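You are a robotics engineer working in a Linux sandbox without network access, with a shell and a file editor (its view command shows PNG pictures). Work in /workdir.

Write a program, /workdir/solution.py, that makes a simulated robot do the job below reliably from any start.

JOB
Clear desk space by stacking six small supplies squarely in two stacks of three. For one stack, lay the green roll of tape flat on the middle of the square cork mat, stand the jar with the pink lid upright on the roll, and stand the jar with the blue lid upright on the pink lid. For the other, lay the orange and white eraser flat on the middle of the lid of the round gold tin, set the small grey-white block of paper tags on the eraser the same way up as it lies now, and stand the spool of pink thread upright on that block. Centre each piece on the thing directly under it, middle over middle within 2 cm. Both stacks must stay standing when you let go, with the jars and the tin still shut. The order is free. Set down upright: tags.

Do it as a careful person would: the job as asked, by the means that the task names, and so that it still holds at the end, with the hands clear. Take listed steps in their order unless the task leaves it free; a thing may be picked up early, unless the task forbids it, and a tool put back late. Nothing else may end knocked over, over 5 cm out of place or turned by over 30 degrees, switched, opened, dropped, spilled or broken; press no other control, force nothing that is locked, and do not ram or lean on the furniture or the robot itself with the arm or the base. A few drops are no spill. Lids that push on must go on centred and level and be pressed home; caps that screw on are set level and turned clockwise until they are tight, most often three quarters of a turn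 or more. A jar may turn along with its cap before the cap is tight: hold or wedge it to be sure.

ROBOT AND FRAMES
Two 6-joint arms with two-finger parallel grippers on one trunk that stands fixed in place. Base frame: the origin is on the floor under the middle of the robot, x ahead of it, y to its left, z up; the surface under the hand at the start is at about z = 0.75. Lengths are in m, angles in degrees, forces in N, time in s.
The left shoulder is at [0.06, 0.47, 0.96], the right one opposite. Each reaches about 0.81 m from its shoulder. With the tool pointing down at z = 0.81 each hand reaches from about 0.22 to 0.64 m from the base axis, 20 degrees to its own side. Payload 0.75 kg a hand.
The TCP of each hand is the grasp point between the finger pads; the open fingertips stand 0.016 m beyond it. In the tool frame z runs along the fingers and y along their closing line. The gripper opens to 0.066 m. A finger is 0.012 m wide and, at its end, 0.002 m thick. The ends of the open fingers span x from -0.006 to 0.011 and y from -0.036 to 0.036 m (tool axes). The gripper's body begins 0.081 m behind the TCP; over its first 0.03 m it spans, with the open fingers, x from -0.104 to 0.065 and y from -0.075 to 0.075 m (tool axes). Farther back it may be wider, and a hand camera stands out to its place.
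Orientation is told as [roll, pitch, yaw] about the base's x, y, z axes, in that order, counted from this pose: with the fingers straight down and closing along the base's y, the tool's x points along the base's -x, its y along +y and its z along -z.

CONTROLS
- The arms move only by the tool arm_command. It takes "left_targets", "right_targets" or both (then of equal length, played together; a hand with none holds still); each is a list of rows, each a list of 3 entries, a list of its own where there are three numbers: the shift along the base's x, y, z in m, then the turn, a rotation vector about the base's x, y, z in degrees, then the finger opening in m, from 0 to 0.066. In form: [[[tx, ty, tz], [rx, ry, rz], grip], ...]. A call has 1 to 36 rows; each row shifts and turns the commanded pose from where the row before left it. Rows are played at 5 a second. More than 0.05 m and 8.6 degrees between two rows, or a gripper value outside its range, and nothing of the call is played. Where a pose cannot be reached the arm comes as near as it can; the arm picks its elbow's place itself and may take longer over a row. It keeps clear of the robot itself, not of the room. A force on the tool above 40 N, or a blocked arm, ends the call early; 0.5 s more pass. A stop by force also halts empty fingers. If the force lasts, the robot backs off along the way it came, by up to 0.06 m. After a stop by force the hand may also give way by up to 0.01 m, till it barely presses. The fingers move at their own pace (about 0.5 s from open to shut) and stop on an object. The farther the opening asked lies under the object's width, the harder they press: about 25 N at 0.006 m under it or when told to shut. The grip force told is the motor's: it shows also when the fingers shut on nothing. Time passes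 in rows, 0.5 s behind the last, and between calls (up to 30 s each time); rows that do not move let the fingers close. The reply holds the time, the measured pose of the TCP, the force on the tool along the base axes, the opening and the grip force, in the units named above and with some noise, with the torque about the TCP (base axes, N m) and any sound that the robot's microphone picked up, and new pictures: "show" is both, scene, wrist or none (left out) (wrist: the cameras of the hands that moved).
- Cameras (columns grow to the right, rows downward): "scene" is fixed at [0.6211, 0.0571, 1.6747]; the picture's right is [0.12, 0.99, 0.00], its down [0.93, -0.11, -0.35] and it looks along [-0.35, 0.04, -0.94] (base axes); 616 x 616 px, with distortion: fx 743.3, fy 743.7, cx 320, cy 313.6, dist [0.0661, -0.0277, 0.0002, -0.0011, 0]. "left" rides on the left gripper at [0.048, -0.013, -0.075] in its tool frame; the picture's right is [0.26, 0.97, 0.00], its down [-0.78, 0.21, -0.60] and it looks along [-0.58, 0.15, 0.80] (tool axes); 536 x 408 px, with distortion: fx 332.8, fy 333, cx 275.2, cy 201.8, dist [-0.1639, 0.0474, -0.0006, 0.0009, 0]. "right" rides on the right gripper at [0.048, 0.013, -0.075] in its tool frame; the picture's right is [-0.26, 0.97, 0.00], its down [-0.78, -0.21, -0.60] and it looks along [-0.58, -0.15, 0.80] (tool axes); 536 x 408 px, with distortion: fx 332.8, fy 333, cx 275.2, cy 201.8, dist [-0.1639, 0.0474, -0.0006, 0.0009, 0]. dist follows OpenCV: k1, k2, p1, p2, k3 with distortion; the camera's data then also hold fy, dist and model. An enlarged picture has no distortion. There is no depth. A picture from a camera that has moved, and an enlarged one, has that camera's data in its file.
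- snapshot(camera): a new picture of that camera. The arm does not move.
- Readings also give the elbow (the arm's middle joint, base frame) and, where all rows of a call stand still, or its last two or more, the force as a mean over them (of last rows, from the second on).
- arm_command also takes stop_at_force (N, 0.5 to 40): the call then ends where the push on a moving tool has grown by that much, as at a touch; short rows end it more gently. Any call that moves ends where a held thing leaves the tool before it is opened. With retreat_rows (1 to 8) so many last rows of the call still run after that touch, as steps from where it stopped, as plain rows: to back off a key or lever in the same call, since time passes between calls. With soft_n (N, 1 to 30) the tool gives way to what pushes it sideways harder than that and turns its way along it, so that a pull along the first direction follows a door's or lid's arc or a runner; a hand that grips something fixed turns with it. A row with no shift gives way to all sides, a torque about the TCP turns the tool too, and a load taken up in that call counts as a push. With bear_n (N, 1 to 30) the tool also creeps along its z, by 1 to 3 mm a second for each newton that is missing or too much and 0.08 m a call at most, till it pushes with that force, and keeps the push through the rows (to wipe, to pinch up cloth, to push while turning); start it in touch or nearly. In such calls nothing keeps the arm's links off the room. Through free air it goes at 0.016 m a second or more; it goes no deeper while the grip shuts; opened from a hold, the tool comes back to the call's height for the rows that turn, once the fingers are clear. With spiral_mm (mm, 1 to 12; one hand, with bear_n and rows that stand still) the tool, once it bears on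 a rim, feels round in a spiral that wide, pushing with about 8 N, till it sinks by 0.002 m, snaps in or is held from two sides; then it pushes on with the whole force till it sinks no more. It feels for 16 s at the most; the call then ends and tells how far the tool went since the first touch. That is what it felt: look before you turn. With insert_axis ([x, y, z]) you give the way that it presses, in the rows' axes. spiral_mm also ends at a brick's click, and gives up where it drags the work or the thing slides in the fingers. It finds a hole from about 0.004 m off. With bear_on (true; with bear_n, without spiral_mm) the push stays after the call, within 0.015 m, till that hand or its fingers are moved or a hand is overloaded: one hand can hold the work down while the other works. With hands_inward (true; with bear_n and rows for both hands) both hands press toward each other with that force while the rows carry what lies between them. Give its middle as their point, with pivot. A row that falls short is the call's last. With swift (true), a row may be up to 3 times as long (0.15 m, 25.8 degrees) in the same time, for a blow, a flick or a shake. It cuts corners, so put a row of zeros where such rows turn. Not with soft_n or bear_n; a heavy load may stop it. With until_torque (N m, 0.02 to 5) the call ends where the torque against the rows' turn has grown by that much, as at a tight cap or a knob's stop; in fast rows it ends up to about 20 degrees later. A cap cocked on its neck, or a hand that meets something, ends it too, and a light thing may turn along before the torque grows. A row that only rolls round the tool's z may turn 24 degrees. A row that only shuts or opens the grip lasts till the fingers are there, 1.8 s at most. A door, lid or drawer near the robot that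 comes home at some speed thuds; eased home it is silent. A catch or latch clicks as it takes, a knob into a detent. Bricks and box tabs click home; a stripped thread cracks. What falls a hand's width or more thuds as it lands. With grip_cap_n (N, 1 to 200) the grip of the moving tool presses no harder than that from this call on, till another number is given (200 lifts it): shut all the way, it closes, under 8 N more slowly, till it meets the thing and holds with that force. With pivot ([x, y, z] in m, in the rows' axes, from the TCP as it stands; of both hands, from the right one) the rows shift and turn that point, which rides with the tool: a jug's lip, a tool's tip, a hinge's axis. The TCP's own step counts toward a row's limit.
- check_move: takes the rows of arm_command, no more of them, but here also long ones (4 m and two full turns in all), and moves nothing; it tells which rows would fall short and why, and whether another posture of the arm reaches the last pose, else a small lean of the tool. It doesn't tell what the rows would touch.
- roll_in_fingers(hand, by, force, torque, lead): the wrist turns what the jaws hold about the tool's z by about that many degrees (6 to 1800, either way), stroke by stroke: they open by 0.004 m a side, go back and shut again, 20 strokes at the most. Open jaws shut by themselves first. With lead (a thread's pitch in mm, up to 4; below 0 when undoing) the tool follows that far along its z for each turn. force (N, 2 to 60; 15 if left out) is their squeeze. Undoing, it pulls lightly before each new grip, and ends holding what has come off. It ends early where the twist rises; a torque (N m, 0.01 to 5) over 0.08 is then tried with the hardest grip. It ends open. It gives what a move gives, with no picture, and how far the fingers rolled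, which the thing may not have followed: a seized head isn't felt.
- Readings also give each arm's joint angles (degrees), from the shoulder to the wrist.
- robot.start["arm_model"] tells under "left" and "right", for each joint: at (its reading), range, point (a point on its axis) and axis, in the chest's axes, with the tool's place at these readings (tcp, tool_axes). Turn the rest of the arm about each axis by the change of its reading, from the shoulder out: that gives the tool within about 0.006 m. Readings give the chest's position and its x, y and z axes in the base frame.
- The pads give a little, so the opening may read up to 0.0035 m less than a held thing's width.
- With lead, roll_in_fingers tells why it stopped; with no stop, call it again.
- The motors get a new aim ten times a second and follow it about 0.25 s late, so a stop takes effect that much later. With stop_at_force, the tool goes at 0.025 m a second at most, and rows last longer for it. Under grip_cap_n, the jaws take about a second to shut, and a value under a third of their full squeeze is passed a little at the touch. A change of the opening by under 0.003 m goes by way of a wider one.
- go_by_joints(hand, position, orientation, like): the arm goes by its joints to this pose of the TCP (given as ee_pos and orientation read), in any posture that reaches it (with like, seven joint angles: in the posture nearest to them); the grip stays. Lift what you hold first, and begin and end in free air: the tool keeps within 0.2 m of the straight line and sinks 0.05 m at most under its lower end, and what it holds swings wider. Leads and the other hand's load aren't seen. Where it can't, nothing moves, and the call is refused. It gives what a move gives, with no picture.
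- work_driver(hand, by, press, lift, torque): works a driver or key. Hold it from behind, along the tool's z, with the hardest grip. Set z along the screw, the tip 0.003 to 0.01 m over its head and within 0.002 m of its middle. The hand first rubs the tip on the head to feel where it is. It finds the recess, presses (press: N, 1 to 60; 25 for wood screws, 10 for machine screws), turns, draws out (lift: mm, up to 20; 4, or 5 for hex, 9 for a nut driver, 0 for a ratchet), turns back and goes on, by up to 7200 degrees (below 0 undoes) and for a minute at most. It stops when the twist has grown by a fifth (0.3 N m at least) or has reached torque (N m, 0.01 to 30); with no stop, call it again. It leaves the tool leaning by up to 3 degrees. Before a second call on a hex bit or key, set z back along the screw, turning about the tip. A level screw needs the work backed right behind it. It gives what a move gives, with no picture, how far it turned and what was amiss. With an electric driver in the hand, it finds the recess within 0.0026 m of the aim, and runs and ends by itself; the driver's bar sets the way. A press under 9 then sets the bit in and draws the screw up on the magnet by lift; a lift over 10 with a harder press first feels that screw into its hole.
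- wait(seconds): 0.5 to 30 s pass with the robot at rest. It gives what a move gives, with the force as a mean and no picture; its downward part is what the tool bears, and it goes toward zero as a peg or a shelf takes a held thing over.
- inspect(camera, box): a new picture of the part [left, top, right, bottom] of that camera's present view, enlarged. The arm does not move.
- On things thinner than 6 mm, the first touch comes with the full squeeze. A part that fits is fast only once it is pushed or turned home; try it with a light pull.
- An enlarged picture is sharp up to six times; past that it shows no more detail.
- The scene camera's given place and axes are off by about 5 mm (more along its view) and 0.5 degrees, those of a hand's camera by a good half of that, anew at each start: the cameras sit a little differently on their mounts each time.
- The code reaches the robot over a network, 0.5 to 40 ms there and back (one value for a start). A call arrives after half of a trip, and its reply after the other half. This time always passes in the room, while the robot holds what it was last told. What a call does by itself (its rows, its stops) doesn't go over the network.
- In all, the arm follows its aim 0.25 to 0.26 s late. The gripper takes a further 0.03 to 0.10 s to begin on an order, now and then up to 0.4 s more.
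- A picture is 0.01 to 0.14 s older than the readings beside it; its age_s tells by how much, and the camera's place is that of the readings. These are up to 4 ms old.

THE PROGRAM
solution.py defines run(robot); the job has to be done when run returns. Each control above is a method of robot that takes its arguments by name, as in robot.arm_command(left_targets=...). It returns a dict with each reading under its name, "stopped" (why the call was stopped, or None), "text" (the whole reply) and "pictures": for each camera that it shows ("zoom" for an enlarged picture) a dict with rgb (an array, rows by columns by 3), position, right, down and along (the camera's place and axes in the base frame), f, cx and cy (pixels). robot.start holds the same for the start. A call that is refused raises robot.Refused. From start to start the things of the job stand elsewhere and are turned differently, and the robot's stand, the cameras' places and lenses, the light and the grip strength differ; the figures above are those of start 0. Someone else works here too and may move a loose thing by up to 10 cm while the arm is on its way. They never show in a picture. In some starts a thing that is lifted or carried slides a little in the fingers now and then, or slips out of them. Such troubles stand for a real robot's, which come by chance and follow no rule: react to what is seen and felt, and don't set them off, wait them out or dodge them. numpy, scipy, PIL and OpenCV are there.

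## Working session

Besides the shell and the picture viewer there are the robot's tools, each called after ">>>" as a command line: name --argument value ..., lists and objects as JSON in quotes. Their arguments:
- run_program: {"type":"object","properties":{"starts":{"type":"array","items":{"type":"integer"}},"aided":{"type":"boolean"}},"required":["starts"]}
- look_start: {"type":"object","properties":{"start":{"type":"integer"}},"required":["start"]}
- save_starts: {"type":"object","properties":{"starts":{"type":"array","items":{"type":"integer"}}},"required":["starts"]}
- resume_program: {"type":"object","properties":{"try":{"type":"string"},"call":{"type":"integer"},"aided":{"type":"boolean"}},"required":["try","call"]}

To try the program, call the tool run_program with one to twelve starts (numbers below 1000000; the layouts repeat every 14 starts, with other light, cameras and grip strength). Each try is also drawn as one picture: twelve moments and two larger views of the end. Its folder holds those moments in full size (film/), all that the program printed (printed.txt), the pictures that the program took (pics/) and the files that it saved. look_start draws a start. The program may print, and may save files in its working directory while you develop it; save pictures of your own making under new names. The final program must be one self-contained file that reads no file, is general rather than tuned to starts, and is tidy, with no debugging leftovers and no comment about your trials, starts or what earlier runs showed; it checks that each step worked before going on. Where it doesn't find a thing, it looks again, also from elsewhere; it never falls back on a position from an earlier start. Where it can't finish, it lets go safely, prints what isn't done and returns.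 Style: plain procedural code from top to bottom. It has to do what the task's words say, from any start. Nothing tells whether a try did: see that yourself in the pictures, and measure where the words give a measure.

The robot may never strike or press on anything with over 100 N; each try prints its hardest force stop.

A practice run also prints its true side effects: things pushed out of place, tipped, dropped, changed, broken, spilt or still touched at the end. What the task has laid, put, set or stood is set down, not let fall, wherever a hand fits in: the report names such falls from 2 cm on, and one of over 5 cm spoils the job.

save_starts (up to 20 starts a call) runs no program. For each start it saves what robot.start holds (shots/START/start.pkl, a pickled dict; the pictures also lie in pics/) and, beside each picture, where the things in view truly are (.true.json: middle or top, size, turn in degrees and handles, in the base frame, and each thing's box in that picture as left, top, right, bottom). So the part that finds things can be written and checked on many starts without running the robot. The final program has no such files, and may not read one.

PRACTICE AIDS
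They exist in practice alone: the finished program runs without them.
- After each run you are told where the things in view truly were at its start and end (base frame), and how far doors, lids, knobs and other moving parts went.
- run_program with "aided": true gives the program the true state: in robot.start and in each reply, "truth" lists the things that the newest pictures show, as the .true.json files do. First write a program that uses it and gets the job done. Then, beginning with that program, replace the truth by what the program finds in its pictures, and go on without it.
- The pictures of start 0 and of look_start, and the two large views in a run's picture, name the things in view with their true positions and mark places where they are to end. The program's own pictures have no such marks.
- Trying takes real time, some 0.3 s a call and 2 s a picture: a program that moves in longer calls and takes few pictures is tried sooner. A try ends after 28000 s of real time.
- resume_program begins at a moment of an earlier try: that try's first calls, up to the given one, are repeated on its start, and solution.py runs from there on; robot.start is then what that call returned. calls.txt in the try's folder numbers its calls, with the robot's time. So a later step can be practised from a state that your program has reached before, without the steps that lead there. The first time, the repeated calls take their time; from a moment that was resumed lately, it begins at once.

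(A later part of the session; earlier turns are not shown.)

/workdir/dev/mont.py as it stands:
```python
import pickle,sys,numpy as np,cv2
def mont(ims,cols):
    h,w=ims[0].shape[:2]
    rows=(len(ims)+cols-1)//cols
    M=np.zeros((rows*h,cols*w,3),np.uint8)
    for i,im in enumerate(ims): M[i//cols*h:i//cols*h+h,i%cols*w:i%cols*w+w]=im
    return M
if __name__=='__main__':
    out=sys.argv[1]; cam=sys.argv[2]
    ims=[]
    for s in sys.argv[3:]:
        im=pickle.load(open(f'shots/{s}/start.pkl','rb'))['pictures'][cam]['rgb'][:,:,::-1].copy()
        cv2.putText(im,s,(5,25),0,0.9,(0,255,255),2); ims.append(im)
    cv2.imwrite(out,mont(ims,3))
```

View /workdir/dev/a.png

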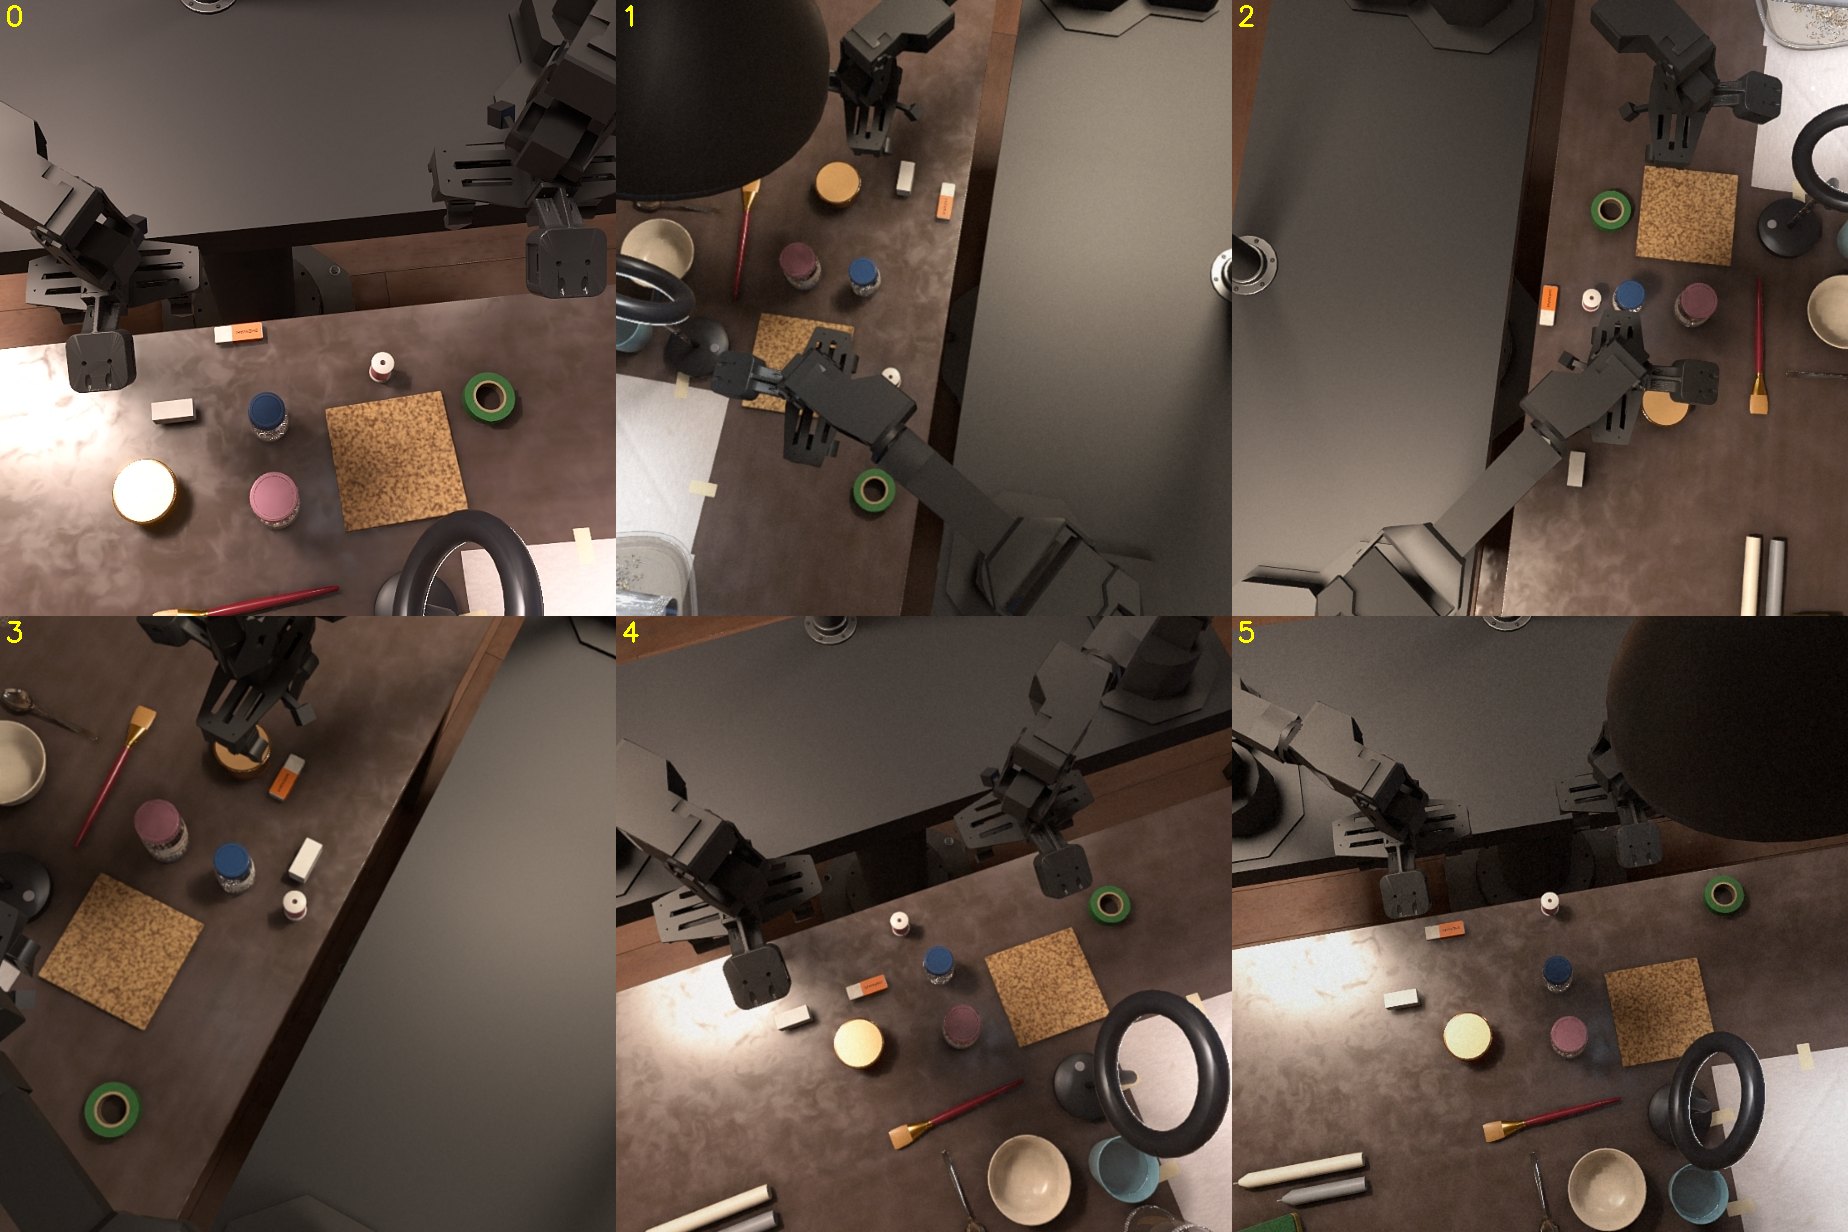

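View /workdir/dev/b.png

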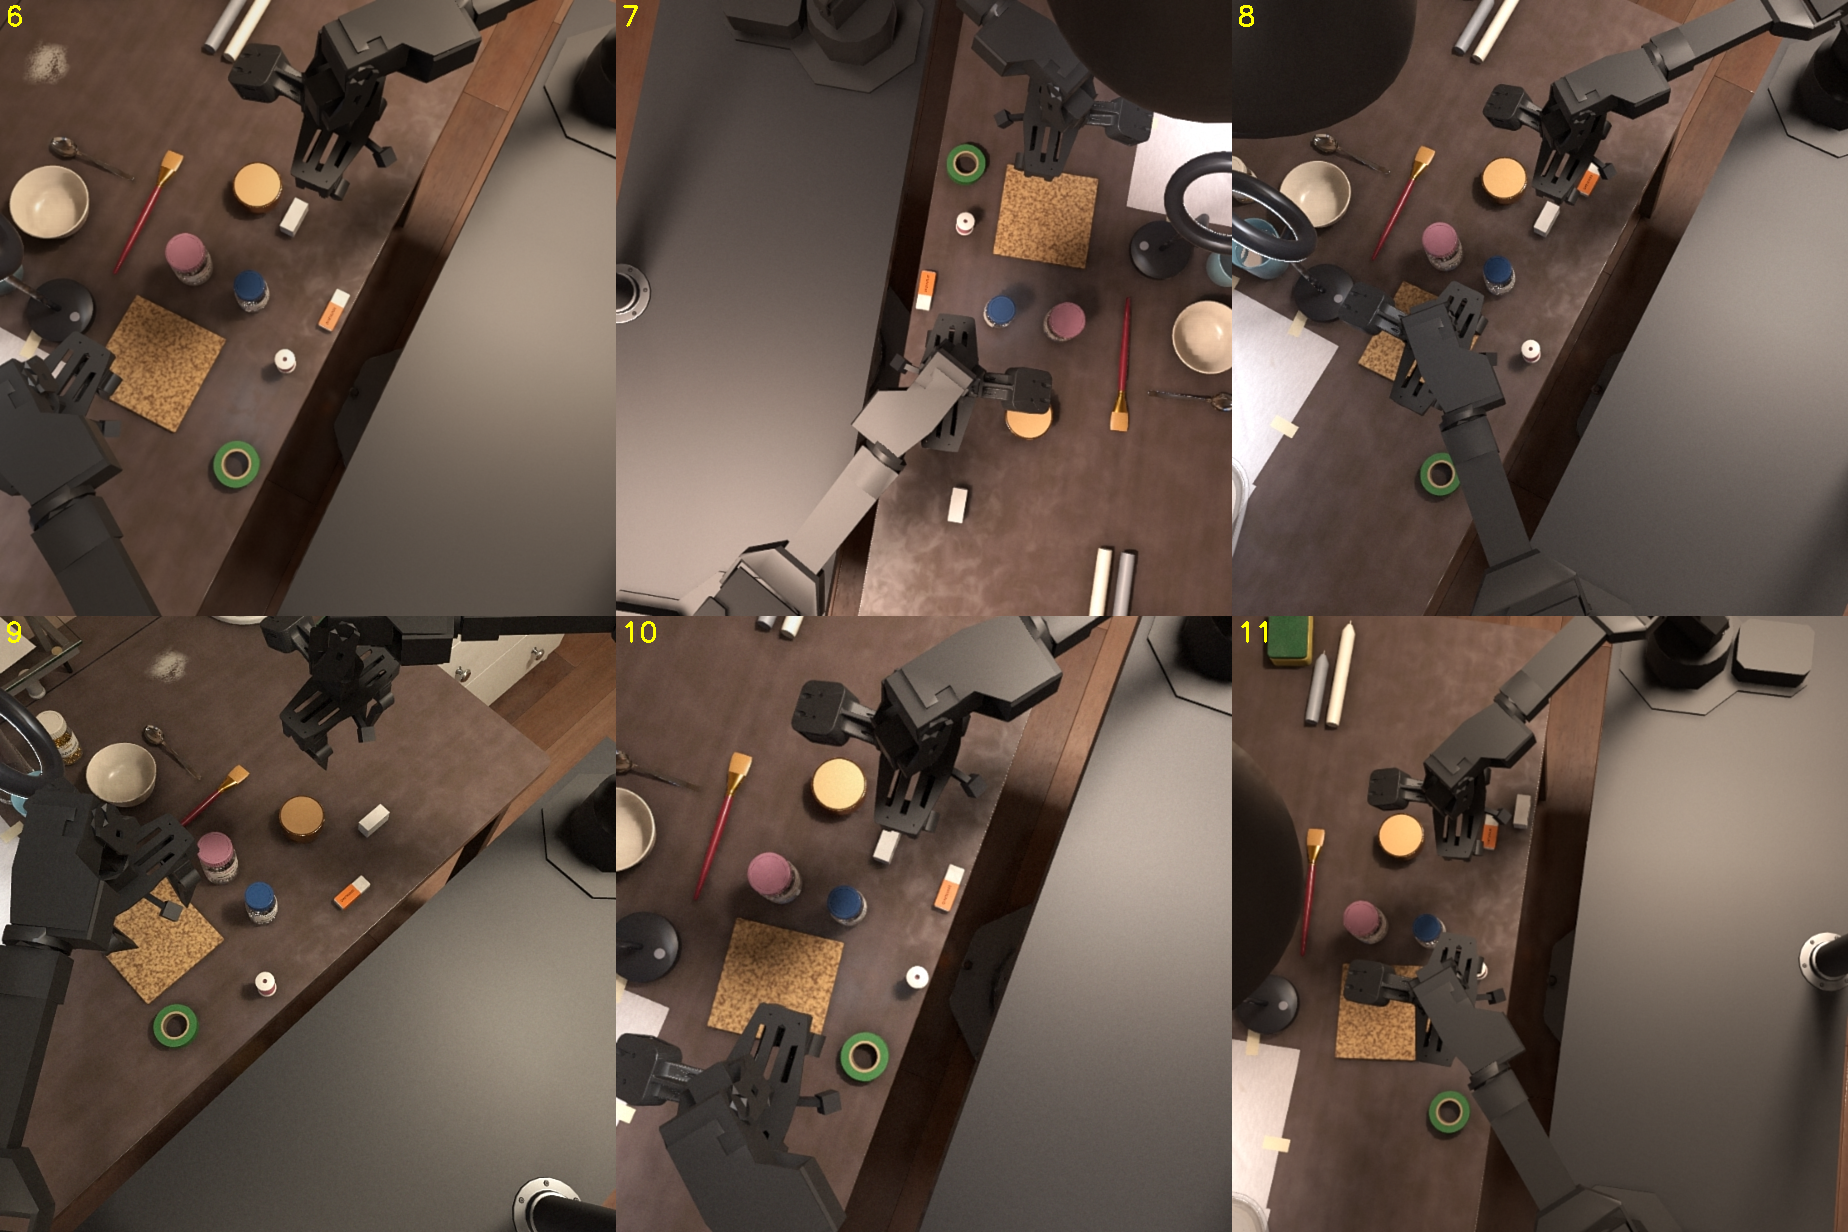

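View /workdir/dev/c.png

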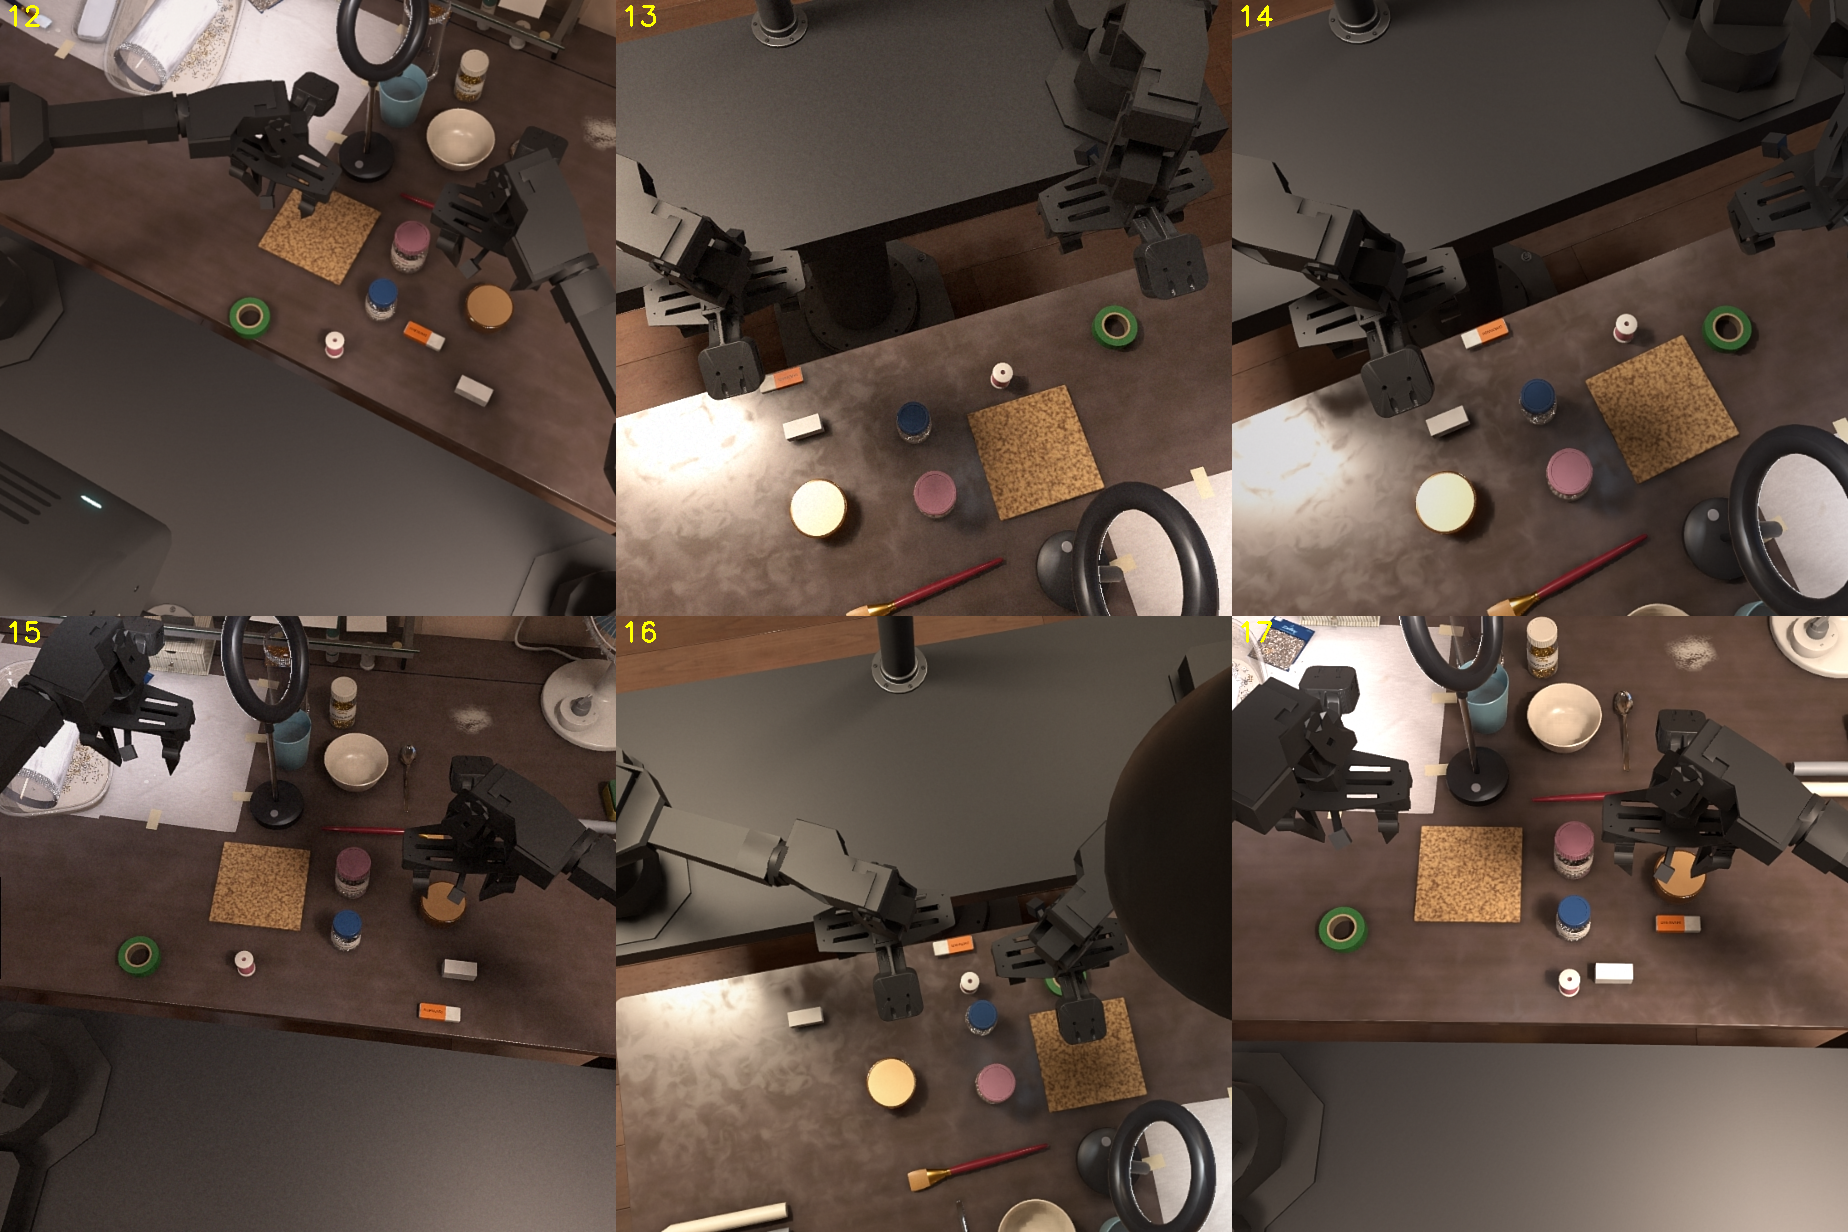

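```bash
cd /workdir; cat > dev/lst.py <<'E'
import json,pickle,sys
for s in sys.argv[1:]:
    T={}
    for c in ['scene','left','right']:
        for t in json.load(open(f'shots/{s}/pics/000_{c}.true.json'))['things']:
            if 'centre' in t and 'size' in t: T.setdefault(t['name'],t)
    st=pickle.load(open(f'shots/{s}/start.pkl','rb'))
    print('==',s,st['left_ee_pos'],st['right_ee_pos'],st['pictures']['scene']['position'],st['chest position'],st['arm_model']['left']['point'][1])
    for n,t in sorted(T.items()):
        if 'lid' in n and 'tin' not in n: continue
        if n=='gold candle tin': continue
        print('  ',n,t['centre'],t['size'],t['yaw'],t['foot_top_z'])
E
python3 dev/lst.py 0 1 2 3 4 5 6 7 8 9 10 11 12 13 14 15
```

```text
== 0 [0.3333, 0.2523, 1.093] [0.3413, -0.0925, 0.9771] [0.6211 0.0571 1.6747] [-0.0002, 0.0002, 0.9601] [0.06, 0.47, 0.0]
   bugle bead jar [0.408, 0.025, 0.783] [0.048, 0.048, 0.067] -90.0 [0.75, 0.817]
   candle tin lid [0.477, -0.125, 0.774] [0.076, 0.074, 0.02] -90.0 [0.764, 0.784]
   cork drying mat [0.47, 0.174, 0.753] [0.15, 0.15, 0.006] 3.0 [0.75, 0.756]
   eraser [0.287, -0.004, 0.756] [0.062, 0.022, 0.012] -90.0 [0.75, 0.762]
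   insulating tape [0.409, 0.301, 0.759] [0.062, 0.062, 0.019] 84.0 [0.75, 0.769]
   pearl bead jar [0.508, 0.025, 0.788] [0.056, 0.056, 0.077] -90.0 [0.75, 0.827]
   price tag pad [0.382, -0.091, 0.762] [0.05, 0.022, 0.024] -90.0 [0.75, 0.774]
   ring light [0.641, 0.164, 0.955] [0.109, 0.158, 0.411] -90.0 [0.75, 1.161]
   thread spool [0.358, 0.172, 0.771] [0.028, 0.028, 0.043] 178.0 [0.75, 0.793]
   wide glue brush [0.615, -0.018, 0.756] [0.212, 0.027, 0.012] -86.0 [0.75, 0.762]
== 1 [0.3385, 0.3143, 1.0419] [0.3453, -0.0781, 0.9997] [0.2007 0.4128 2.0662] [0.0001, -0.0001, 0.9602] [0.06, 0.47, 0.0]
   bugle bead jar [0.357, 0.075, 0.783] [0.048, 0.048, 0.067] -90.0 [0.75, 0.817]
   candle tin lid [0.428, -0.075, 0.774] [0.076, 0.074, 0.02] -90.0 [0.764, 0.784]
   cork drying mat [0.438, 0.225, 0.753] [0.15, 0.15, 0.006] -90.0 [0.75, 0.756]
   eraser [0.251, -0.08, 0.756] [0.062, 0.022, 0.012] -90.0 [0.75, 0.762]
   insulating tape [0.287, 0.394, 0.759] [0.062, 0.062, 0.019] -140.0 [0.75, 0.769]
   long dinner candle [0.576, -0.345, 0.761] [0.021, 0.021, 0.18] -180.0 [0.749, 0.772]
   pearl bead jar [0.457, 0.075, 0.788] [0.056, 0.056, 0.077] -90.0 [0.75, 0.827]
   price tag pad [0.322, -0.107, 0.762] [0.05, 0.022, 0.024] -90.0 [0.75, 0.774]
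   ring light [0.591, 0.214, 0.955] [0.109, 0.158, 0.411] -90.0 [0.75, 1.161]
   thread spool [0.29, 0.226, 0.771] [0.028, 0.028, 0.043] 124.0 [0.75, 0.793]
   wide glue brush [0.565, 0.032, 0.756] [0.212, 0.027, 0.012] -86.0 [0.75, 0.762]
== 2 [0.3695, 0.1968, 1.0406] [0.33, -0.1291, 1.0048] [ 0.2797 -0.2228  2.0444] [0.0, -0.0001, 0.96] [0.06, 0.47, 0.0]
   brush water cup [0.705, 0.162, 0.793] [0.08, 0.078, 0.085] -90.0 [0.75, 0.835]
   bugle bead jar [0.357, 0.025, 0.783] [0.048, 0.048, 0.067] -90.0 [0.75, 0.817]
   candle tin lid [0.428, -0.125, 0.774] [0.076, 0.074, 0.02] -90.0 [0.764, 0.784]
   cork drying mat [0.438, 0.175, 0.753] [0.15, 0.15, 0.006] -90.0 [0.75, 0.756]
   eraser [0.236, 0.005, 0.756] [0.062, 0.022, 0.012] -90.0 [0.75, 0.762]
   insulating tape [0.316, 0.166, 0.759] [0.062, 0.062, 0.019] 178.0 [0.75, 0.769]
   pearl bead jar [0.457, 0.025, 0.788] [0.056, 0.056, 0.077] -90.0 [0.75, 0.827]
   price tag pad [0.306, -0.238, 0.762] [0.05, 0.022, 0.024] -90.0 [0.75, 0.774]
   ring light [0.591, 0.164, 0.955] [0.109, 0.158, 0.411] -90.0 [0.75, 1.161]
   thread spool [0.301, 0.018, 0.771] [0.028, 0.028, 0.043] -35.0 [0.75, 0.793]
   wide glue brush [0.565, -0.018, 0.756] [0.212, 0.027, 0.012] -86.0 [0.75, 0.762]
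== 3 [0.4336, 0.3339, 0.9993] [0.3526, -0.029, 0.976] [0.1363 0.291  1.7184] [-0.0001, -0.0002, 0.96] [0.06, 0.47, 0.0]
   brush water cup [0.705, 0.212, 0.793] [0.08, 0.078, 0.085] -90.0 [0.75, 0.835]
   bugle bead jar [0.358, 0.075, 0.783] [0.048, 0.048, 0.067] -90.0 [0.75, 0.817]
   candle tin lid [0.427, -0.075, 0.774] [0.076, 0.074, 0.02] -90.0 [0.764, 0.784]
   cork drying mat [0.438, 0.225, 0.753] [0.15, 0.15, 0.006] -90.0 [0.75, 0.756]
   eraser [0.362, -0.073, 0.756] [0.062, 0.022, 0.012] -90.0 [0.75, 0.762]
   insulating tape [0.346, 0.395, 0.759] [0.062, 0.062, 0.019] -50.0 [0.75, 0.769]
   pearl bead jar [0.458, 0.075, 0.788] [0.056, 0.056, 0.077] -90.0 [0.75, 0.827]
   price tag pad [0.287, 0.019, 0.762] [0.05, 0.022, 0.024] -90.0 [0.75, 0.774]
   ring light [0.591, 0.214, 0.955] [0.109, 0.158, 0.411] -90.0 [0.75, 1.161]
   thread spool [0.27, 0.08, 0.771] [0.028, 0.028, 0.043] 81.0 [0.75, 0.793]
   wide glue brush [0.565, 0.032, 0.756] [0.212, 0.027, 0.012] -86.0 [0.75, 0.762]
== 4 [0.3414, 0.0928, 1.0009] [0.3616, -0.2105, 1.0576] [ 0.6089 -0.0977  1.6839] [-0.0, 0.0001, 0.9599] [0.06, 0.47, 0.0]
   bugle bead jar [0.407, -0.025, 0.783] [0.048, 0.048, 0.067] -90.0 [0.75, 0.817]
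   candle tin lid [0.477, -0.175, 0.774] [0.076, 0.074, 0.02] -90.0 [0.764, 0.784]
   cork drying mat [0.488, 0.125, 0.753] [0.15, 0.15, 0.006] -90.0 [0.75, 0.756]
   eraser [0.397, -0.14, 0.756] [0.062, 0.022, 0.012] -90.0 [0.75, 0.762]
   insulating tape [0.401, 0.268, 0.759] [0.062, 0.062, 0.019] 149.0 [0.75, 0.769]
   pearl bead jar [0.507, -0.025, 0.788] [0.056, 0.056, 0.077] -90.0 [0.75, 0.827]
   price tag pad [0.405, -0.259, 0.762] [0.05, 0.022, 0.024] -90.0 [0.75, 0.774]
   ring light [0.641, 0.114, 0.955] [0.109, 0.158, 0.411] -90.0 [0.75, 1.161]
   thread spool [0.321, -0.059, 0.771] [0.028, 0.028, 0.043] -70.0 [0.75, 0.793]
   wide glue brush [0.615, -0.068, 0.756] [0.212, 0.027, 0.012] -86.0 [0.75, 0.762]
== 5 [0.2794, 0.0788, 1.0598] [0.2997, -0.1892, 1.0876] [ 0.6709 -0.0786  2.0558] [-0.0001, -0.0001, 0.96] [0.06, 0.47, 0.0]
   bugle bead jar [0.407, -0.025, 0.783] [0.048, 0.048, 0.067] -90.0 [0.75, 0.817]
   candle tin lid [0.477, -0.175, 0.774] [0.076, 0.074, 0.02] -90.0 [0.764, 0.784]
   cork drying mat [0.488, 0.125, 0.753] [0.15, 0.15, 0.006] -90.0 [0.75, 0.756]
   eraser [0.301, -0.188, 0.756] [0.062, 0.022, 0.012] -90.0 [0.75, 0.762]
   insulating tape [0.322, 0.262, 0.759] [0.062, 0.062, 0.019] 167.0 [0.75, 0.769]
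   pearl bead jar [0.507, -0.025, 0.788] [0.056, 0.056, 0.077] -90.0 [0.75, 0.827]
   price tag pad [0.4, -0.269, 0.762] [0.05, 0.022, 0.024] -90.0 [0.75, 0.774]
   ring light [0.641, 0.114, 0.955] [0.109, 0.158, 0.411] -90.0 [0.75, 1.161]
   thread spool [0.291, -0.016, 0.771] [0.028, 0.028, 0.043] -57.0 [0.75, 0.793]
== 6 [0.4535, 0.2772, 0.998] [0.338, -0.106, 1.021] [0.2037 0.2048 1.7078] [0.0001, 0.0001, 0.9599] [0.06, 0.47, 0.0]
   brush water cup [0.755, 0.162, 0.793] [0.08, 0.078, 0.085] -90.0 [0.75, 0.835]
   bugle bead jar [0.407, 0.025, 0.783] [0.048, 0.048, 0.067] -90.0 [0.75, 0.817]
   candle tin lid [0.478, -0.125, 0.774] [0.076, 0.074, 0.02] -90.0 [0.764, 0.784]
   cork drying mat [0.488, 0.175, 0.753] [0.15, 0.15, 0.006] -90.0 [0.75, 0.756]
   eraser [0.291, -0.01, 0.756] [0.062, 0.022, 0.012] -90.0 [0.75, 0.762]
   insulating tape [0.313, 0.248, 0.759] [0.062, 0.062, 0.019] -51.0 [0.75, 0.769]
   pearl bead jar [0.507, 0.025, 0.788] [0.056, 0.056, 0.077] -90.0 [0.75, 0.827]
   price tag pad [0.409, -0.111, 0.762] [0.05, 0.022, 0.024] -90.0 [0.75, 0.774]
   ring light [0.641, 0.164, 0.955] [0.109, 0.158, 0.411] -90.0 [0.75, 1.161]
   thread spool [0.318, 0.092, 0.771] [0.028, 0.028, 0.043] 4.0 [0.75, 0.793]
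   wide glue brush [0.615, -0.018, 0.756] [0.212, 0.027, 0.012] -86.0 [0.75, 0.762]
== 7 [0.3542, 0.2674, 1.0401] [0.2841, -0.0584, 1.0597] [ 0.2828 -0.0936  2.0891] [-0.0002, 0.0001, 0.9601] [0.06, 0.47, 0.0]
   brush water cup [0.705, 0.212, 0.793] [0.08, 0.078, 0.085] -90.0 [0.75, 0.835]
   bugle bead jar [0.358, 0.075, 0.783] [0.048, 0.048, 0.067] -90.0 [0.75, 0.817]
   candle tin lid [0.427, -0.075, 0.774] [0.076, 0.074, 0.02] -90.0 [0.764, 0.784]
   cork drying mat [0.408, 0.246, 0.753] [0.15, 0.15, 0.006] 90.0 [0.75, 0.756]
   eraser [0.237, 0.093, 0.756] [0.062, 0.022, 0.012] -90.0 [0.75, 0.762]
   insulating tape [0.266, 0.306, 0.759] [0.062, 0.062, 0.019] 124.0 [0.75, 0.769]
   pearl bead jar [0.458, 0.075, 0.788] [0.056, 0.056, 0.077] -90.0 [0.75, 0.827]
   price tag pad [0.342, -0.228, 0.762] [0.05, 0.022, 0.024] -90.0 [0.75, 0.774]
   ring light [0.591, 0.214, 0.955] [0.109, 0.158, 0.411] -90.0 [0.75, 1.161]
   thread spool [0.281, 0.207, 0.771] [0.028, 0.028, 0.043] 71.0 [0.75, 0.793]
   wide glue brush [0.565, 0.032, 0.756] [0.212, 0.027, 0.012] -86.0 [0.75, 0.762]
== 8 [0.3585, 0.2164, 1.039] [0.3407, -0.0957, 1.0018] [0.1473 0.3247 2.0473] [-0.0001, -0.0, 0.96] [0.06, 0.47, 0.0]
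   bugle bead jar [0.408, 0.025, 0.783] [0.048, 0.048, 0.067] -90.0 [0.75, 0.817]
   candle tin lid [0.477, -0.125, 0.774] [0.076, 0.074, 0.02] -90.0 [0.764, 0.784]
   cork drying mat [0.47, 0.168, 0.753] [0.15, 0.15, 0.006] 1.0 [0.75, 0.756]
   eraser [0.357, -0.199, 0.756] [0.062, 0.022, 0.012] -90.0 [0.75, 0.762]
   insulating tape [0.342, 0.334, 0.759] [0.062, 0.062, 0.019] 104.0 [0.75, 0.769]
   pearl bead jar [0.508, 0.025, 0.788] [0.056, 0.056, 0.077] -90.0 [0.75, 0.827]
   price tag pad [0.388, -0.1, 0.762] [0.05, 0.022, 0.024] -90.0 [0.75, 0.774]
   ring light [0.641, 0.164, 0.955] [0.109, 0.158, 0.411] -90.0 [0.75, 1.161]
   thread spool [0.308, 0.108, 0.771] [0.028, 0.028, 0.043] -21.0 [0.75, 0.793]
   wide glue brush [0.615, -0.018, 0.756] [0.212, 0.027, 0.012] -86.0 [0.75, 0.762]
== 9 [0.3355, 0.1143, 1.0378] [0.3691, -0.1969, 1.012] [0.0452 0.1465 1.6668] [0.0, 0.0001, 0.96] [0.06, 0.47, 0.0]
   bugle bead jar [0.357, -0.025, 0.783] [0.048, 0.048, 0.067] -90.0 [0.75, 0.817]
   candle tin lid [0.427, -0.175, 0.774] [0.076, 0.074, 0.02] -90.0 [0.764, 0.784]
   cork drying mat [0.438, 0.125, 0.753] [0.15, 0.15, 0.006] -90.0 [0.75, 0.756]
   eraser [0.282, -0.149, 0.756] [0.062, 0.022, 0.012] -90.0 [0.75, 0.762]
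   insulating tape [0.306, 0.189, 0.759] [0.062, 0.062, 0.019] 17.0 [0.75, 0.769]
   long dinner candle [0.576, -0.445, 0.761] [0.021, 0.021, 0.18] 180.0 [0.749, 0.772]
   pearl bead jar [0.457, -0.025, 0.788] [0.056, 0.056, 0.077] -90.0 [0.75, 0.827]
   price tag pad [0.348, -0.263, 0.762] [0.05, 0.022, 0.024] -90.0 [0.75, 0.774]
   ring light [0.591, 0.114, 0.955] [0.109, 0.158, 0.411] -90.0 [0.75, 1.161]
   thread spool [0.26, 0.053, 0.771] [0.028, 0.028, 0.043] 19.0 [0.75, 0.793]
   wide glue brush [0.565, -0.068, 0.756] [0.212, 0.027, 0.012] -86.0 [0.75, 0.762]
== 10 [0.3548, 0.2213, 1.0416] [0.3386, -0.1022, 1.0058] [0.2552 0.1009 1.7134] [-0.0, 0.0001, 0.9598] [0.06, 0.47, 0.0]
   bugle bead jar [0.407, 0.025, 0.783] [0.048, 0.048, 0.067] -90.0 [0.75, 0.817]
   candle tin lid [0.478, -0.125, 0.774] [0.076, 0.074, 0.02] -90.0 [0.764, 0.784]
   cork drying mat [0.463, 0.155, 0.753] [0.15, 0.15, 0.006] 7.0 [0.75, 0.756]
   eraser [0.29, -0.049, 0.756] [0.062, 0.022, 0.012] -90.0 [0.75, 0.762]
   insulating tape [0.316, 0.202, 0.759] [0.062, 0.062, 0.019] -145.0 [0.75, 0.769]
   pearl bead jar [0.507, 0.025, 0.788] [0.056, 0.056, 0.077] -90.0 [0.75, 0.827]
   price tag pad [0.39, -0.076, 0.762] [0.05, 0.022, 0.024] -90.0 [0.75, 0.774]
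   ring light [0.641, 0.164, 0.955] [0.109, 0.158, 0.411] -90.0 [0.75, 1.161]
   thread spool [0.287, 0.081, 0.771] [0.028, 0.028, 0.043] -167.0 [0.75, 0.793]
   wide glue brush [0.615, -0.018, 0.756] [0.212, 0.027, 0.012] -86.0 [0.75, 0.762]
== 11 [0.3172, 0.1583, 1.0453] [0.3389, -0.1013, 0.977] [0.1884 0.2286 2.0891] [0.0, -0.0, 0.96] [0.06, 0.47, 0.0]
   bugle bead jar [0.408, 0.025, 0.783] [0.048, 0.048, 0.067] -90.0 [0.75, 0.817]
   candle tin lid [0.477, -0.125, 0.774] [0.076, 0.074, 0.02] -90.0 [0.764, 0.784]
   cork drying mat [0.46, 0.158, 0.753] [0.15, 0.15, 0.006] 95.0 [0.75, 0.756]
   eraser [0.338, -0.159, 0.756] [0.062, 0.022, 0.012] -90.0 [0.75, 0.762]
   insulating tape [0.335, 0.298, 0.759] [0.062, 0.062, 0.019] 43.0 [0.75, 0.769]
   pearl bead jar [0.508, 0.025, 0.788] [0.056, 0.056, 0.077] -90.0 [0.75, 0.827]
   price tag pad [0.29, -0.197, 0.762] [0.05, 0.022, 0.024] -90.0 [0.75, 0.774]
   ring light [0.641, 0.164, 0.955] [0.109, 0.158, 0.411] -90.0 [0.75, 1.161]
   thread spool [0.324, 0.074, 0.771] [0.028, 0.028, 0.043] -166.0 [0.75, 0.793]
   wide glue brush [0.615, -0.018, 0.756] [0.212, 0.027, 0.012] -86.0 [0.75, 0.762]
== 12 [0.3303, 0.1276, 1.014] [0.316, -0.1595, 1.1019] [-0.1501 -0.1845  1.9748] [0.0001, -0.0001, 0.9601] [0.06, 0.47, 0.0]
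   brush water cup [0.705, 0.112, 0.793] [0.08, 0.078, 0.085] -90.0 [0.75, 0.835]
   bugle bead jar [0.357, -0.025, 0.783] [0.048, 0.048, 0.067] -90.0 [0.75, 0.817]
   candle tin lid [0.427, -0.175, 0.774] [0.076, 0.074, 0.02] -90.0 [0.764, 0.784]
   cork drying mat [0.438, 0.125, 0.753] [0.15, 0.15, 0.006] -90.0 [0.75, 0.756]
   eraser [0.346, -0.106, 0.756] [0.062, 0.022, 0.012] -90.0 [0.75, 0.762]
   insulating tape [0.245, 0.146, 0.759] [0.062, 0.062, 0.019] -90.0 [0.75, 0.769]
   pearl bead jar [0.457, -0.025, 0.788] [0.056, 0.056, 0.077] -90.0 [0.75, 0.827]
   price tag pad [0.299, -0.209, 0.762] [0.05, 0.022, 0.024] -90.0 [0.75, 0.774]
   ring light [0.591, 0.114, 0.955] [0.109, 0.158, 0.411] -90.0 [0.75, 1.161]
   thread spool [0.263, 0.007, 0.771] [0.028, 0.028, 0.043] -102.0 [0.75, 0.793]
   wide glue brush [0.565, -0.068, 0.756] [0.212, 0.027, 0.012] -86.0 [0.75, 0.762]
== 13 [0.3837, 0.2563, 1.0736] [0.3344, -0.1164, 0.9984] [0.6268 0.0075 1.7045] [0.0001, 0.0001, 0.9601] [0.06, 0.47, 0.0]
   bugle bead jar [0.457, 0.025, 0.783] [0.048, 0.048, 0.067] -90.0 [0.75, 0.817]
   candle tin lid [0.528, -0.125, 0.774] [0.076, 0.074, 0.02] -90.0 [0.764, 0.784]
   cork drying mat [0.538, 0.175, 0.753] [0.15, 0.15, 0.006] -90.0 [0.75, 0.756]
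   eraser [0.338, -0.139, 0.756] [0.062, 0.022, 0.012] -90.0 [0.75, 0.762]
   insulating tape [0.404, 0.348, 0.759] [0.062, 0.062, 0.019] 127.0 [0.75, 0.769]
   pearl bead jar [0.557, 0.025, 0.788] [0.056, 0.056, 0.077] -90.0 [0.75, 0.827]
   price tag pad [0.415, -0.123, 0.762] [0.05, 0.022, 0.024] -90.0 [0.75, 0.774]
   ring light [0.691, 0.164, 0.955] [0.109, 0.158, 0.411] -90.0 [0.75, 1.161]
   thread spool [0.428, 0.163, 0.771] [0.028, 0.028, 0.043] -3.0 [0.75, 0.793]
   wide glue brush [0.665, -0.018, 0.756] [0.212, 0.027, 0.012] -86.0 [0.75, 0.762]
== 14 [0.4039, 0.2857, 1.0544] [0.3412, -0.0936, 1.0057] [ 0.5978 -0.0344  1.6739] [-0.0, 0.0, 0.96] [0.06, 0.47, 0.0]
   bugle bead jar [0.407, 0.025, 0.783] [0.048, 0.048, 0.067] -90.0 [0.75, 0.817]
   candle tin lid [0.478, -0.125, 0.774] [0.076, 0.074, 0.02] -90.0 [0.764, 0.784]
   cork drying mat [0.47, 0.174, 0.753] [0.15, 0.15, 0.006] 3.0 [0.75, 0.756]
   eraser [0.287, -0.004, 0.756] [0.062, 0.022, 0.012] -90.0 [0.75, 0.762]
   insulating tape [0.409, 0.301, 0.759] [0.062, 0.062, 0.019] 84.0 [0.75, 0.769]
   pearl bead jar [0.507, 0.025, 0.788] [0.056, 0.056, 0.077] -90.0 [0.75, 0.827]
   price tag pad [0.382, -0.091, 0.762] [0.05, 0.022, 0.024] -90.0 [0.75, 0.774]
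   ring light [0.641, 0.164, 0.955] [0.109, 0.158, 0.411] -90.0 [0.75, 1.161]
   thread spool [0.358, 0.172, 0.771] [0.028, 0.028, 0.043] 178.0 [0.75, 0.793]
   wide glue brush [0.615, -0.018, 0.756] [0.212, 0.027, 0.012] -86.0 [0.75, 0.762]
== 15 [0.4712, 0.3626, 1.0171] [0.3498, -0.0536, 0.976] [-0.0233  0.0786  1.6935] [-0.0, 0.0, 0.9601] [0.06, 0.47, 0.0]
   brush water cup [0.705, 0.212, 0.793] [0.08, 0.078, 0.085] -90.0 [0.75, 0.835]
   bugle bead jar [0.357, 0.075, 0.783] [0.048, 0.048, 0.067] -90.0 [0.75, 0.817]
   candle tin lid [0.428, -0.075, 0.774] [0.076, 0.074, 0.02] -90.0 [0.764, 0.784]
   cork drying mat [0.438, 0.225, 0.753] [0.15, 0.15, 0.006] -90.0 [0.75, 0.756]
   eraser [0.251, -0.08, 0.756] [0.062, 0.022, 0.012] -90.0 [0.75, 0.762]
   insulating tape [0.287, 0.394, 0.759] [0.062, 0.062, 0.019] -140.0 [0.75, 0.769]
   pearl bead jar [0.457, 0.075, 0.788] [0.056, 0.056, 0.077] -90.0 [0.75, 0.827]
   price tag pad [0.322, -0.107, 0.762] [0.05, 0.022, 0.024] -90.0 [0.75, 0.774]
   ring light [0.591, 0.214, 0.955] [0.109, 0.158, 0.411] -90.0 [0.75, 1.161]
   thread spool [0.29, 0.226, 0.771] [0.028, 0.028, 0.043] 124.0 [0.75, 0.793]
   wide glue brush [0.565, 0.032, 0.756] [0.212, 0.027, 0.012] -86.0 [0.75, 0.762]
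```

```bash
cd /workdir; cat > dev/tc.py <<'E'
import json,pickle,sys,numpy as np,itertools
from scipy.optimize import least_squares
from scipy.spatial.transform import Rotation as Ro
def camR(p): 
    R=np.array([p['right'],p['down'],p['along']],float).T
    u,_,v=np.linalg.svd(R); return u@v
def proj(p,R,t,X):
    c=(X-t)@R; x=c[:,0]/c[:,2]; y=c[:,1]/c[:,2]
    d=p.get('dist'); 
    if d is not None:
        k1,k2,p1,p2,k3=d; r=x*x+y*y; g=1+k1*r+k2*r*r+k3*r**3
        x,y=x*g+2*p1*x*y+p2*(r+2*x*x), y*g+p1*(r+2*y*y)+2*p2*x*y
    return np.c_[p['f']*x+p['cx'],p.get('fy',p['f'])*y+p['cy']]
NAMES=['insulating tape','pearl bead jar','bugle bead jar','pearl bead jar lid','eraser','candle tin lid','price tag pad','thread spool','bugle bead jar lid','cork drying mat','wide glue brush']
def corners(t):
    C=np.array(list(itertools.product([-.5,.5],repeat=3)))*t['size']
    return Ro.from_euler('z',t['yaw'],degrees=True).apply(C)+t['centre']
def truecam(p,things,verbose=False):
    R0=camR(p); t0=np.array(p['position']); h,w=p['rgb'].shape[:2]
    T=[t for t in things if t['name'] in NAMES and 'box' in t and t['tilt']==0]
    def res(x):
        R=Ro.from_rotvec(x[:3]).as_matrix()@R0; r=[]
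        for t in T:
            u=proj(p,R,t0+x[3:],corners(t)); b=np.array(t['box'])
            wt=np.array([0<b[0],0<b[1],b[2]<w,b[3]<h]).all()
            r+=list((np.r_[u.min(0),u.max(0)]-b)*wt)
        return np.r_[r,x[:3]/0.2,x[3:]/0.03]
    s=least_squares(res,np.zeros(6),loss='soft_l1'); s=least_squares(res,s.x,loss='cauchy',f_scale=0.7)
    if verbose:
        for t,r in zip(T,res(s.x)[:-6].reshape(-1,4)): print('     ',t['name'],t['box'],r.round(1))
    return Ro.from_rotvec(s.x[:3]).as_matrix()@R0,t0+s.x[3:],s.x,np.median(abs(res(s.x)[:-6])),len(T)
if __name__=='__main__':
  np.set_printoptions(suppress=True,precision=2)
  for s in sys.argv[1:]:
    st=pickle.load(open(f'shots/{s}/start.pkl','rb'))
    for c in ['scene','left','right']:
        p=st['pictures'][c]
        R,t,x,m,n=truecam(p,json.load(open(f'shots/{s}/pics/000_{c}.true.json'))['things'],len(sys.argv)==2)
        e=''
        if c!='scene':
            tcp=np.array(st[c+'_ee_pos']); l=camR(p).T@(tcp-p['position']); e=(R@l+t-tcp)*1000
        print(s,c,np.degrees(x[:3]),x[3:]*1000,'tcp',e,round(m,2),n)
E
python3 dev/tc.py 0; python3 dev/tc.py 1 2 3 4 5 6 7 8 9 10 11 12 13
```

```text
      insulating tape [462, 373, 515, 425] [-3.2  0.4  0.4  0.2]
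      pearl bead jar [252, 485, 300, 529] [ -6.9 -15.3   1.    2.3]
      bugle bead jar [248, 405, 288, 441] [ -4.5 -15.1   1.7   3.2]
      pearl bead jar lid [249, 471, 298, 523] [-2.8 -0.2  0.   2.9]
      eraser [214, 322, 264, 345] [ 0.1 -0.4 -0.4  0.2]
      candle tin lid [112, 458, 179, 526] [-0.4 -3.8  2.3  1.3]
      price tag pad [151, 398, 196, 424] [ 0.7 -0.1  0.2 -0.3]
      thread spool [369, 352, 394, 382] [-1.8  0.1 -0.   2.1]
      bugle bead jar lid [248, 392, 285, 431] [-2.5 -0.6  0.5  2.6]
      wide glue brush [153, 585, 339, 636] [-0. -0. -0.  0.]
      cork drying mat [325, 391, 469, 533] [-1.5 -0.3 -2.1 -0.7]
0 scene [-0.24 -0.85  0.72] [-19.65  13.95   7.36] tcp  0.62 11
      insulating tape [286, 86, 338, 138] [-6.9 -8.1  4.2  3.2]
      bugle bead jar [71, 45, 120, 92] [-16.3   0.1   0.3   8.5]
      candle tin lid [-8, 71, 27, 123] [-0. -0. -0.  0.]
      price tag pad [-4, 14, 40, 47] [-0.  0. -0. -0.]
      thread spool [198, 35, 231, 66] [-0.2 -1.9  0.3 -0. ]
      bugle bead jar lid [55, 54, 98, 98] [ 0.1 -1.3 -0.2  0.7]
      wide glue brush [132, 199, 144, 205] [-119.   -17.6   -0.3   11.4]
      cork drying mat [151, 66, 272, 190] [ 1.7  3.1 -1.8 -0.3]
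0 left [-1.49  5.72 -2.34] [22.08 -8.21 16.63] tcp [ 14.74 -11.99  12.07] 0.31 8
      pearl bead jar [371, 156, 399, 211] [-15.8 -14.2  34.6  23.1]
      bugle bead jar [360, 57, 424, 112] [-14.2   1.1   0.4  28.2]
      pearl bead jar lid [392, 194, 419, 235] [-16.4 -21.9  14.8  -0.2]
      candle tin lid [221, 163, 294, 231] [-15.9 -14.6   0.1  -0. ]
      price tag pad [227, 75, 290, 122] [-0.1  0.1 -4.9 -3.7]
      thread spool [518, -12, 554, 5] [-0. -0.  0.  0.]
      bugle bead jar lid [381, 75, 441, 119] [-14.7  -0.1 -17.6  19.6]
      wide glue brush [290, 231, 419, 278] [-10.  -19.3  15.8  -0. ]
      cork drying mat [451, 12, 560, 139] [-0.  0.  0.  0.]
0 right [ 5.42  0.68 -0.15] [-3.49  7.37 27.76] tcp [-4.4  14.32 26.28] 4.29 9
1 scene [ 2.75  0.82 -0.05] [  0.35 -51.28  39.84] tcp  2.61 11
1 left [ 1.89 -0.17  6.77] [ -1.99 -23.07  27.26] tcp [ -3.7  -14.94  27.93] 0.0 6
1 right [-0.9   5.17  2.71] [13.63 -8.38 52.02] tcp [ 7.38 -7.51 48.28] 0.0 7
2 scene [-0.34  0.73 -0.19] [4.65 1.94 5.38] tcp  1.76 11
2 left [10.6  -1.79 -1.29] [-28.29 -41.08 115.68] tcp [-25.58 -28.78 120.91] 0.0 8
2 right [ 4.51 -1.48  1.9 ] [-11.37 -24.79   2.44] tcp [ -9.12 -17.38   2.86] 0.94 8
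3 scene [-0.14  5.56 -0.12] [80.17 10.63 21.27] tcp  5.22 11
3 left [0. 0. 0.] [0. 0. 0.] tcp [0. 0. 0.] 0.0 4
3 right [10.84  8.7   3.44] [ 18.95 -61.29  77.97] tcp [  7.32 -43.88  70.63] 0.15 8
4 scene [ 0.02 -5.09 -0.04] [-87.2   -2.66  18.18] tcp  2.94 11
4 left [-15.44   4.82  -3.02] [  6.39 111.36  40.1 ] tcp [-0.04 87.97 35.65] 0.67 9
4 right [-3.98 -2.06  0.66] [-6.14 11.19 -0.19] tcp [-3.35  6.68  2.62] 0.33 8
5 scene [-1.58 -2.56  0.01] [-68.4   39.71  15.81] tcp  1.69 10
5 left [-2.12 -1.09 -1.99] [ 7.33 14.17 14.97] tcp [ 9.2   9.68 15.43] 1.07 10
5 right [ 1.1   0.45 -0.2 ] [15.45 10.12  3.91] tcp [14.82 11.38  3.28] 0.25 7
6 scene [3.84 2.39 0.1 ] [ 39.16 -56.59  63.47] tcp  4.47 11
6 left [0. 0. 0.] [0. 0. 0.] tcp [0. 0. 0.] 0.0 2
6 right [ 2.86 -0.79  4.07] [ -9.   -26.16  18.79] tcp [ -7.28 -19.09  18.95] 1.98 8
7 scene [-1.23  2.9  -0.06] [69.29 31.49 11.01] tcp  2.15 11
7 left [ -7.88  -2.08 -14.14] [ -4.87 150.86  62.06] tcp [ -1.48 128.63  63.44] 0.0 6
7 right [-1.89 -1.9   1.94] [-8.51 -1.1  -5.3 ] tcp [-5.62 -1.77 -3.15] 0.56 6
8 scene [-2.02  1.29  0.06] [32.74 73.09 38.19] tcp  4.02 11
8 left [ 0.94 -1.11  0.92] [ -5.57 -19.21  12.51] tcp [ -4.44 -17.33  13.63] 0.35 8
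8 right [-1.31 -1.04  2.31] [-12.     1.31   3.76] tcp [-10.1    1.61   4.97] 0.54 7
9 scene [5.49 0.96 0.73] [  7.3  -89.04  62.37] tcp  5.17 11
9 left [-6.92  1.39 -1.25] [-12.98  39.64   3.71] tcp [-14.67  29.39   1.68] 0.94 7
9 right [10.31 -3.06  2.37] [-13.24 -62.61  -7.42] tcp [ -9.1  -47.31  -5.66] 0.03 8
10 scene [ 2.89  2.92 -0.76] [ 44.71 -40.04  36.13] tcp  4.9 11
10 left [-22.08  -0.89  -4.35] [  6.55 136.92 -53.93] tcp [  7.56 104.21 -52.39] 0.14 7
10 right [-2.76  0.2   3.51] [-4.92  3.06  7.7 ] tcp [-4.29  2.51  8.22] 0.28 7
11 scene [ 0.75  0.34 -0.68] [  4.54 -11.3   34.71] tcp  2.32 11
11 left [-4.07  0.03 -5.27] [ 7.66 35.1  18.43] tcp [ 8.48 25.19 17.73] 0.4 10
11 right [4.99 0.82 4.8 ] [ -5.51 -38.76  14.14] tcp [ -5.81 -28.33  12.66] 0.62 10
12 scene [-0.06  2.99 -1.15] [50.31  5.15 59.16] tcp  4.09 11
12 left [-26.86  22.27 -13.01] [174.83 189.28 -15.02] tcp [140.63 143.93 -22.03] 0.01 8
12 right [1.98 1.08 2.12] [ 15.33 -18.84  26.65] tcp [ 14.3  -14.5   25.41] 0.19 8
13 scene [ 0.07  0.36 -0.03] [ 5.97  2.11 12.06] tcp  2.36 11
13 left [ 2.65  1.26 -1.51] [ 13.47 -15.44  13.4 ] tcp [ 12.16 -13.15  13.03] 1.73 7
13 right [-6.95  0.35 -1.1 ] [-8.77 49.86  2.11] tcp [-9.56 40.05  3.97] 0.42 8
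```

```bash
cd /workdir; python3 dev/mont.py dev/a.png left 0 1 2 3 4 5 6 7 8;python3 dev/mont.py dev/b.png right 0 1 2 3 4 5 6 7 8
```

```text
(no output)
```

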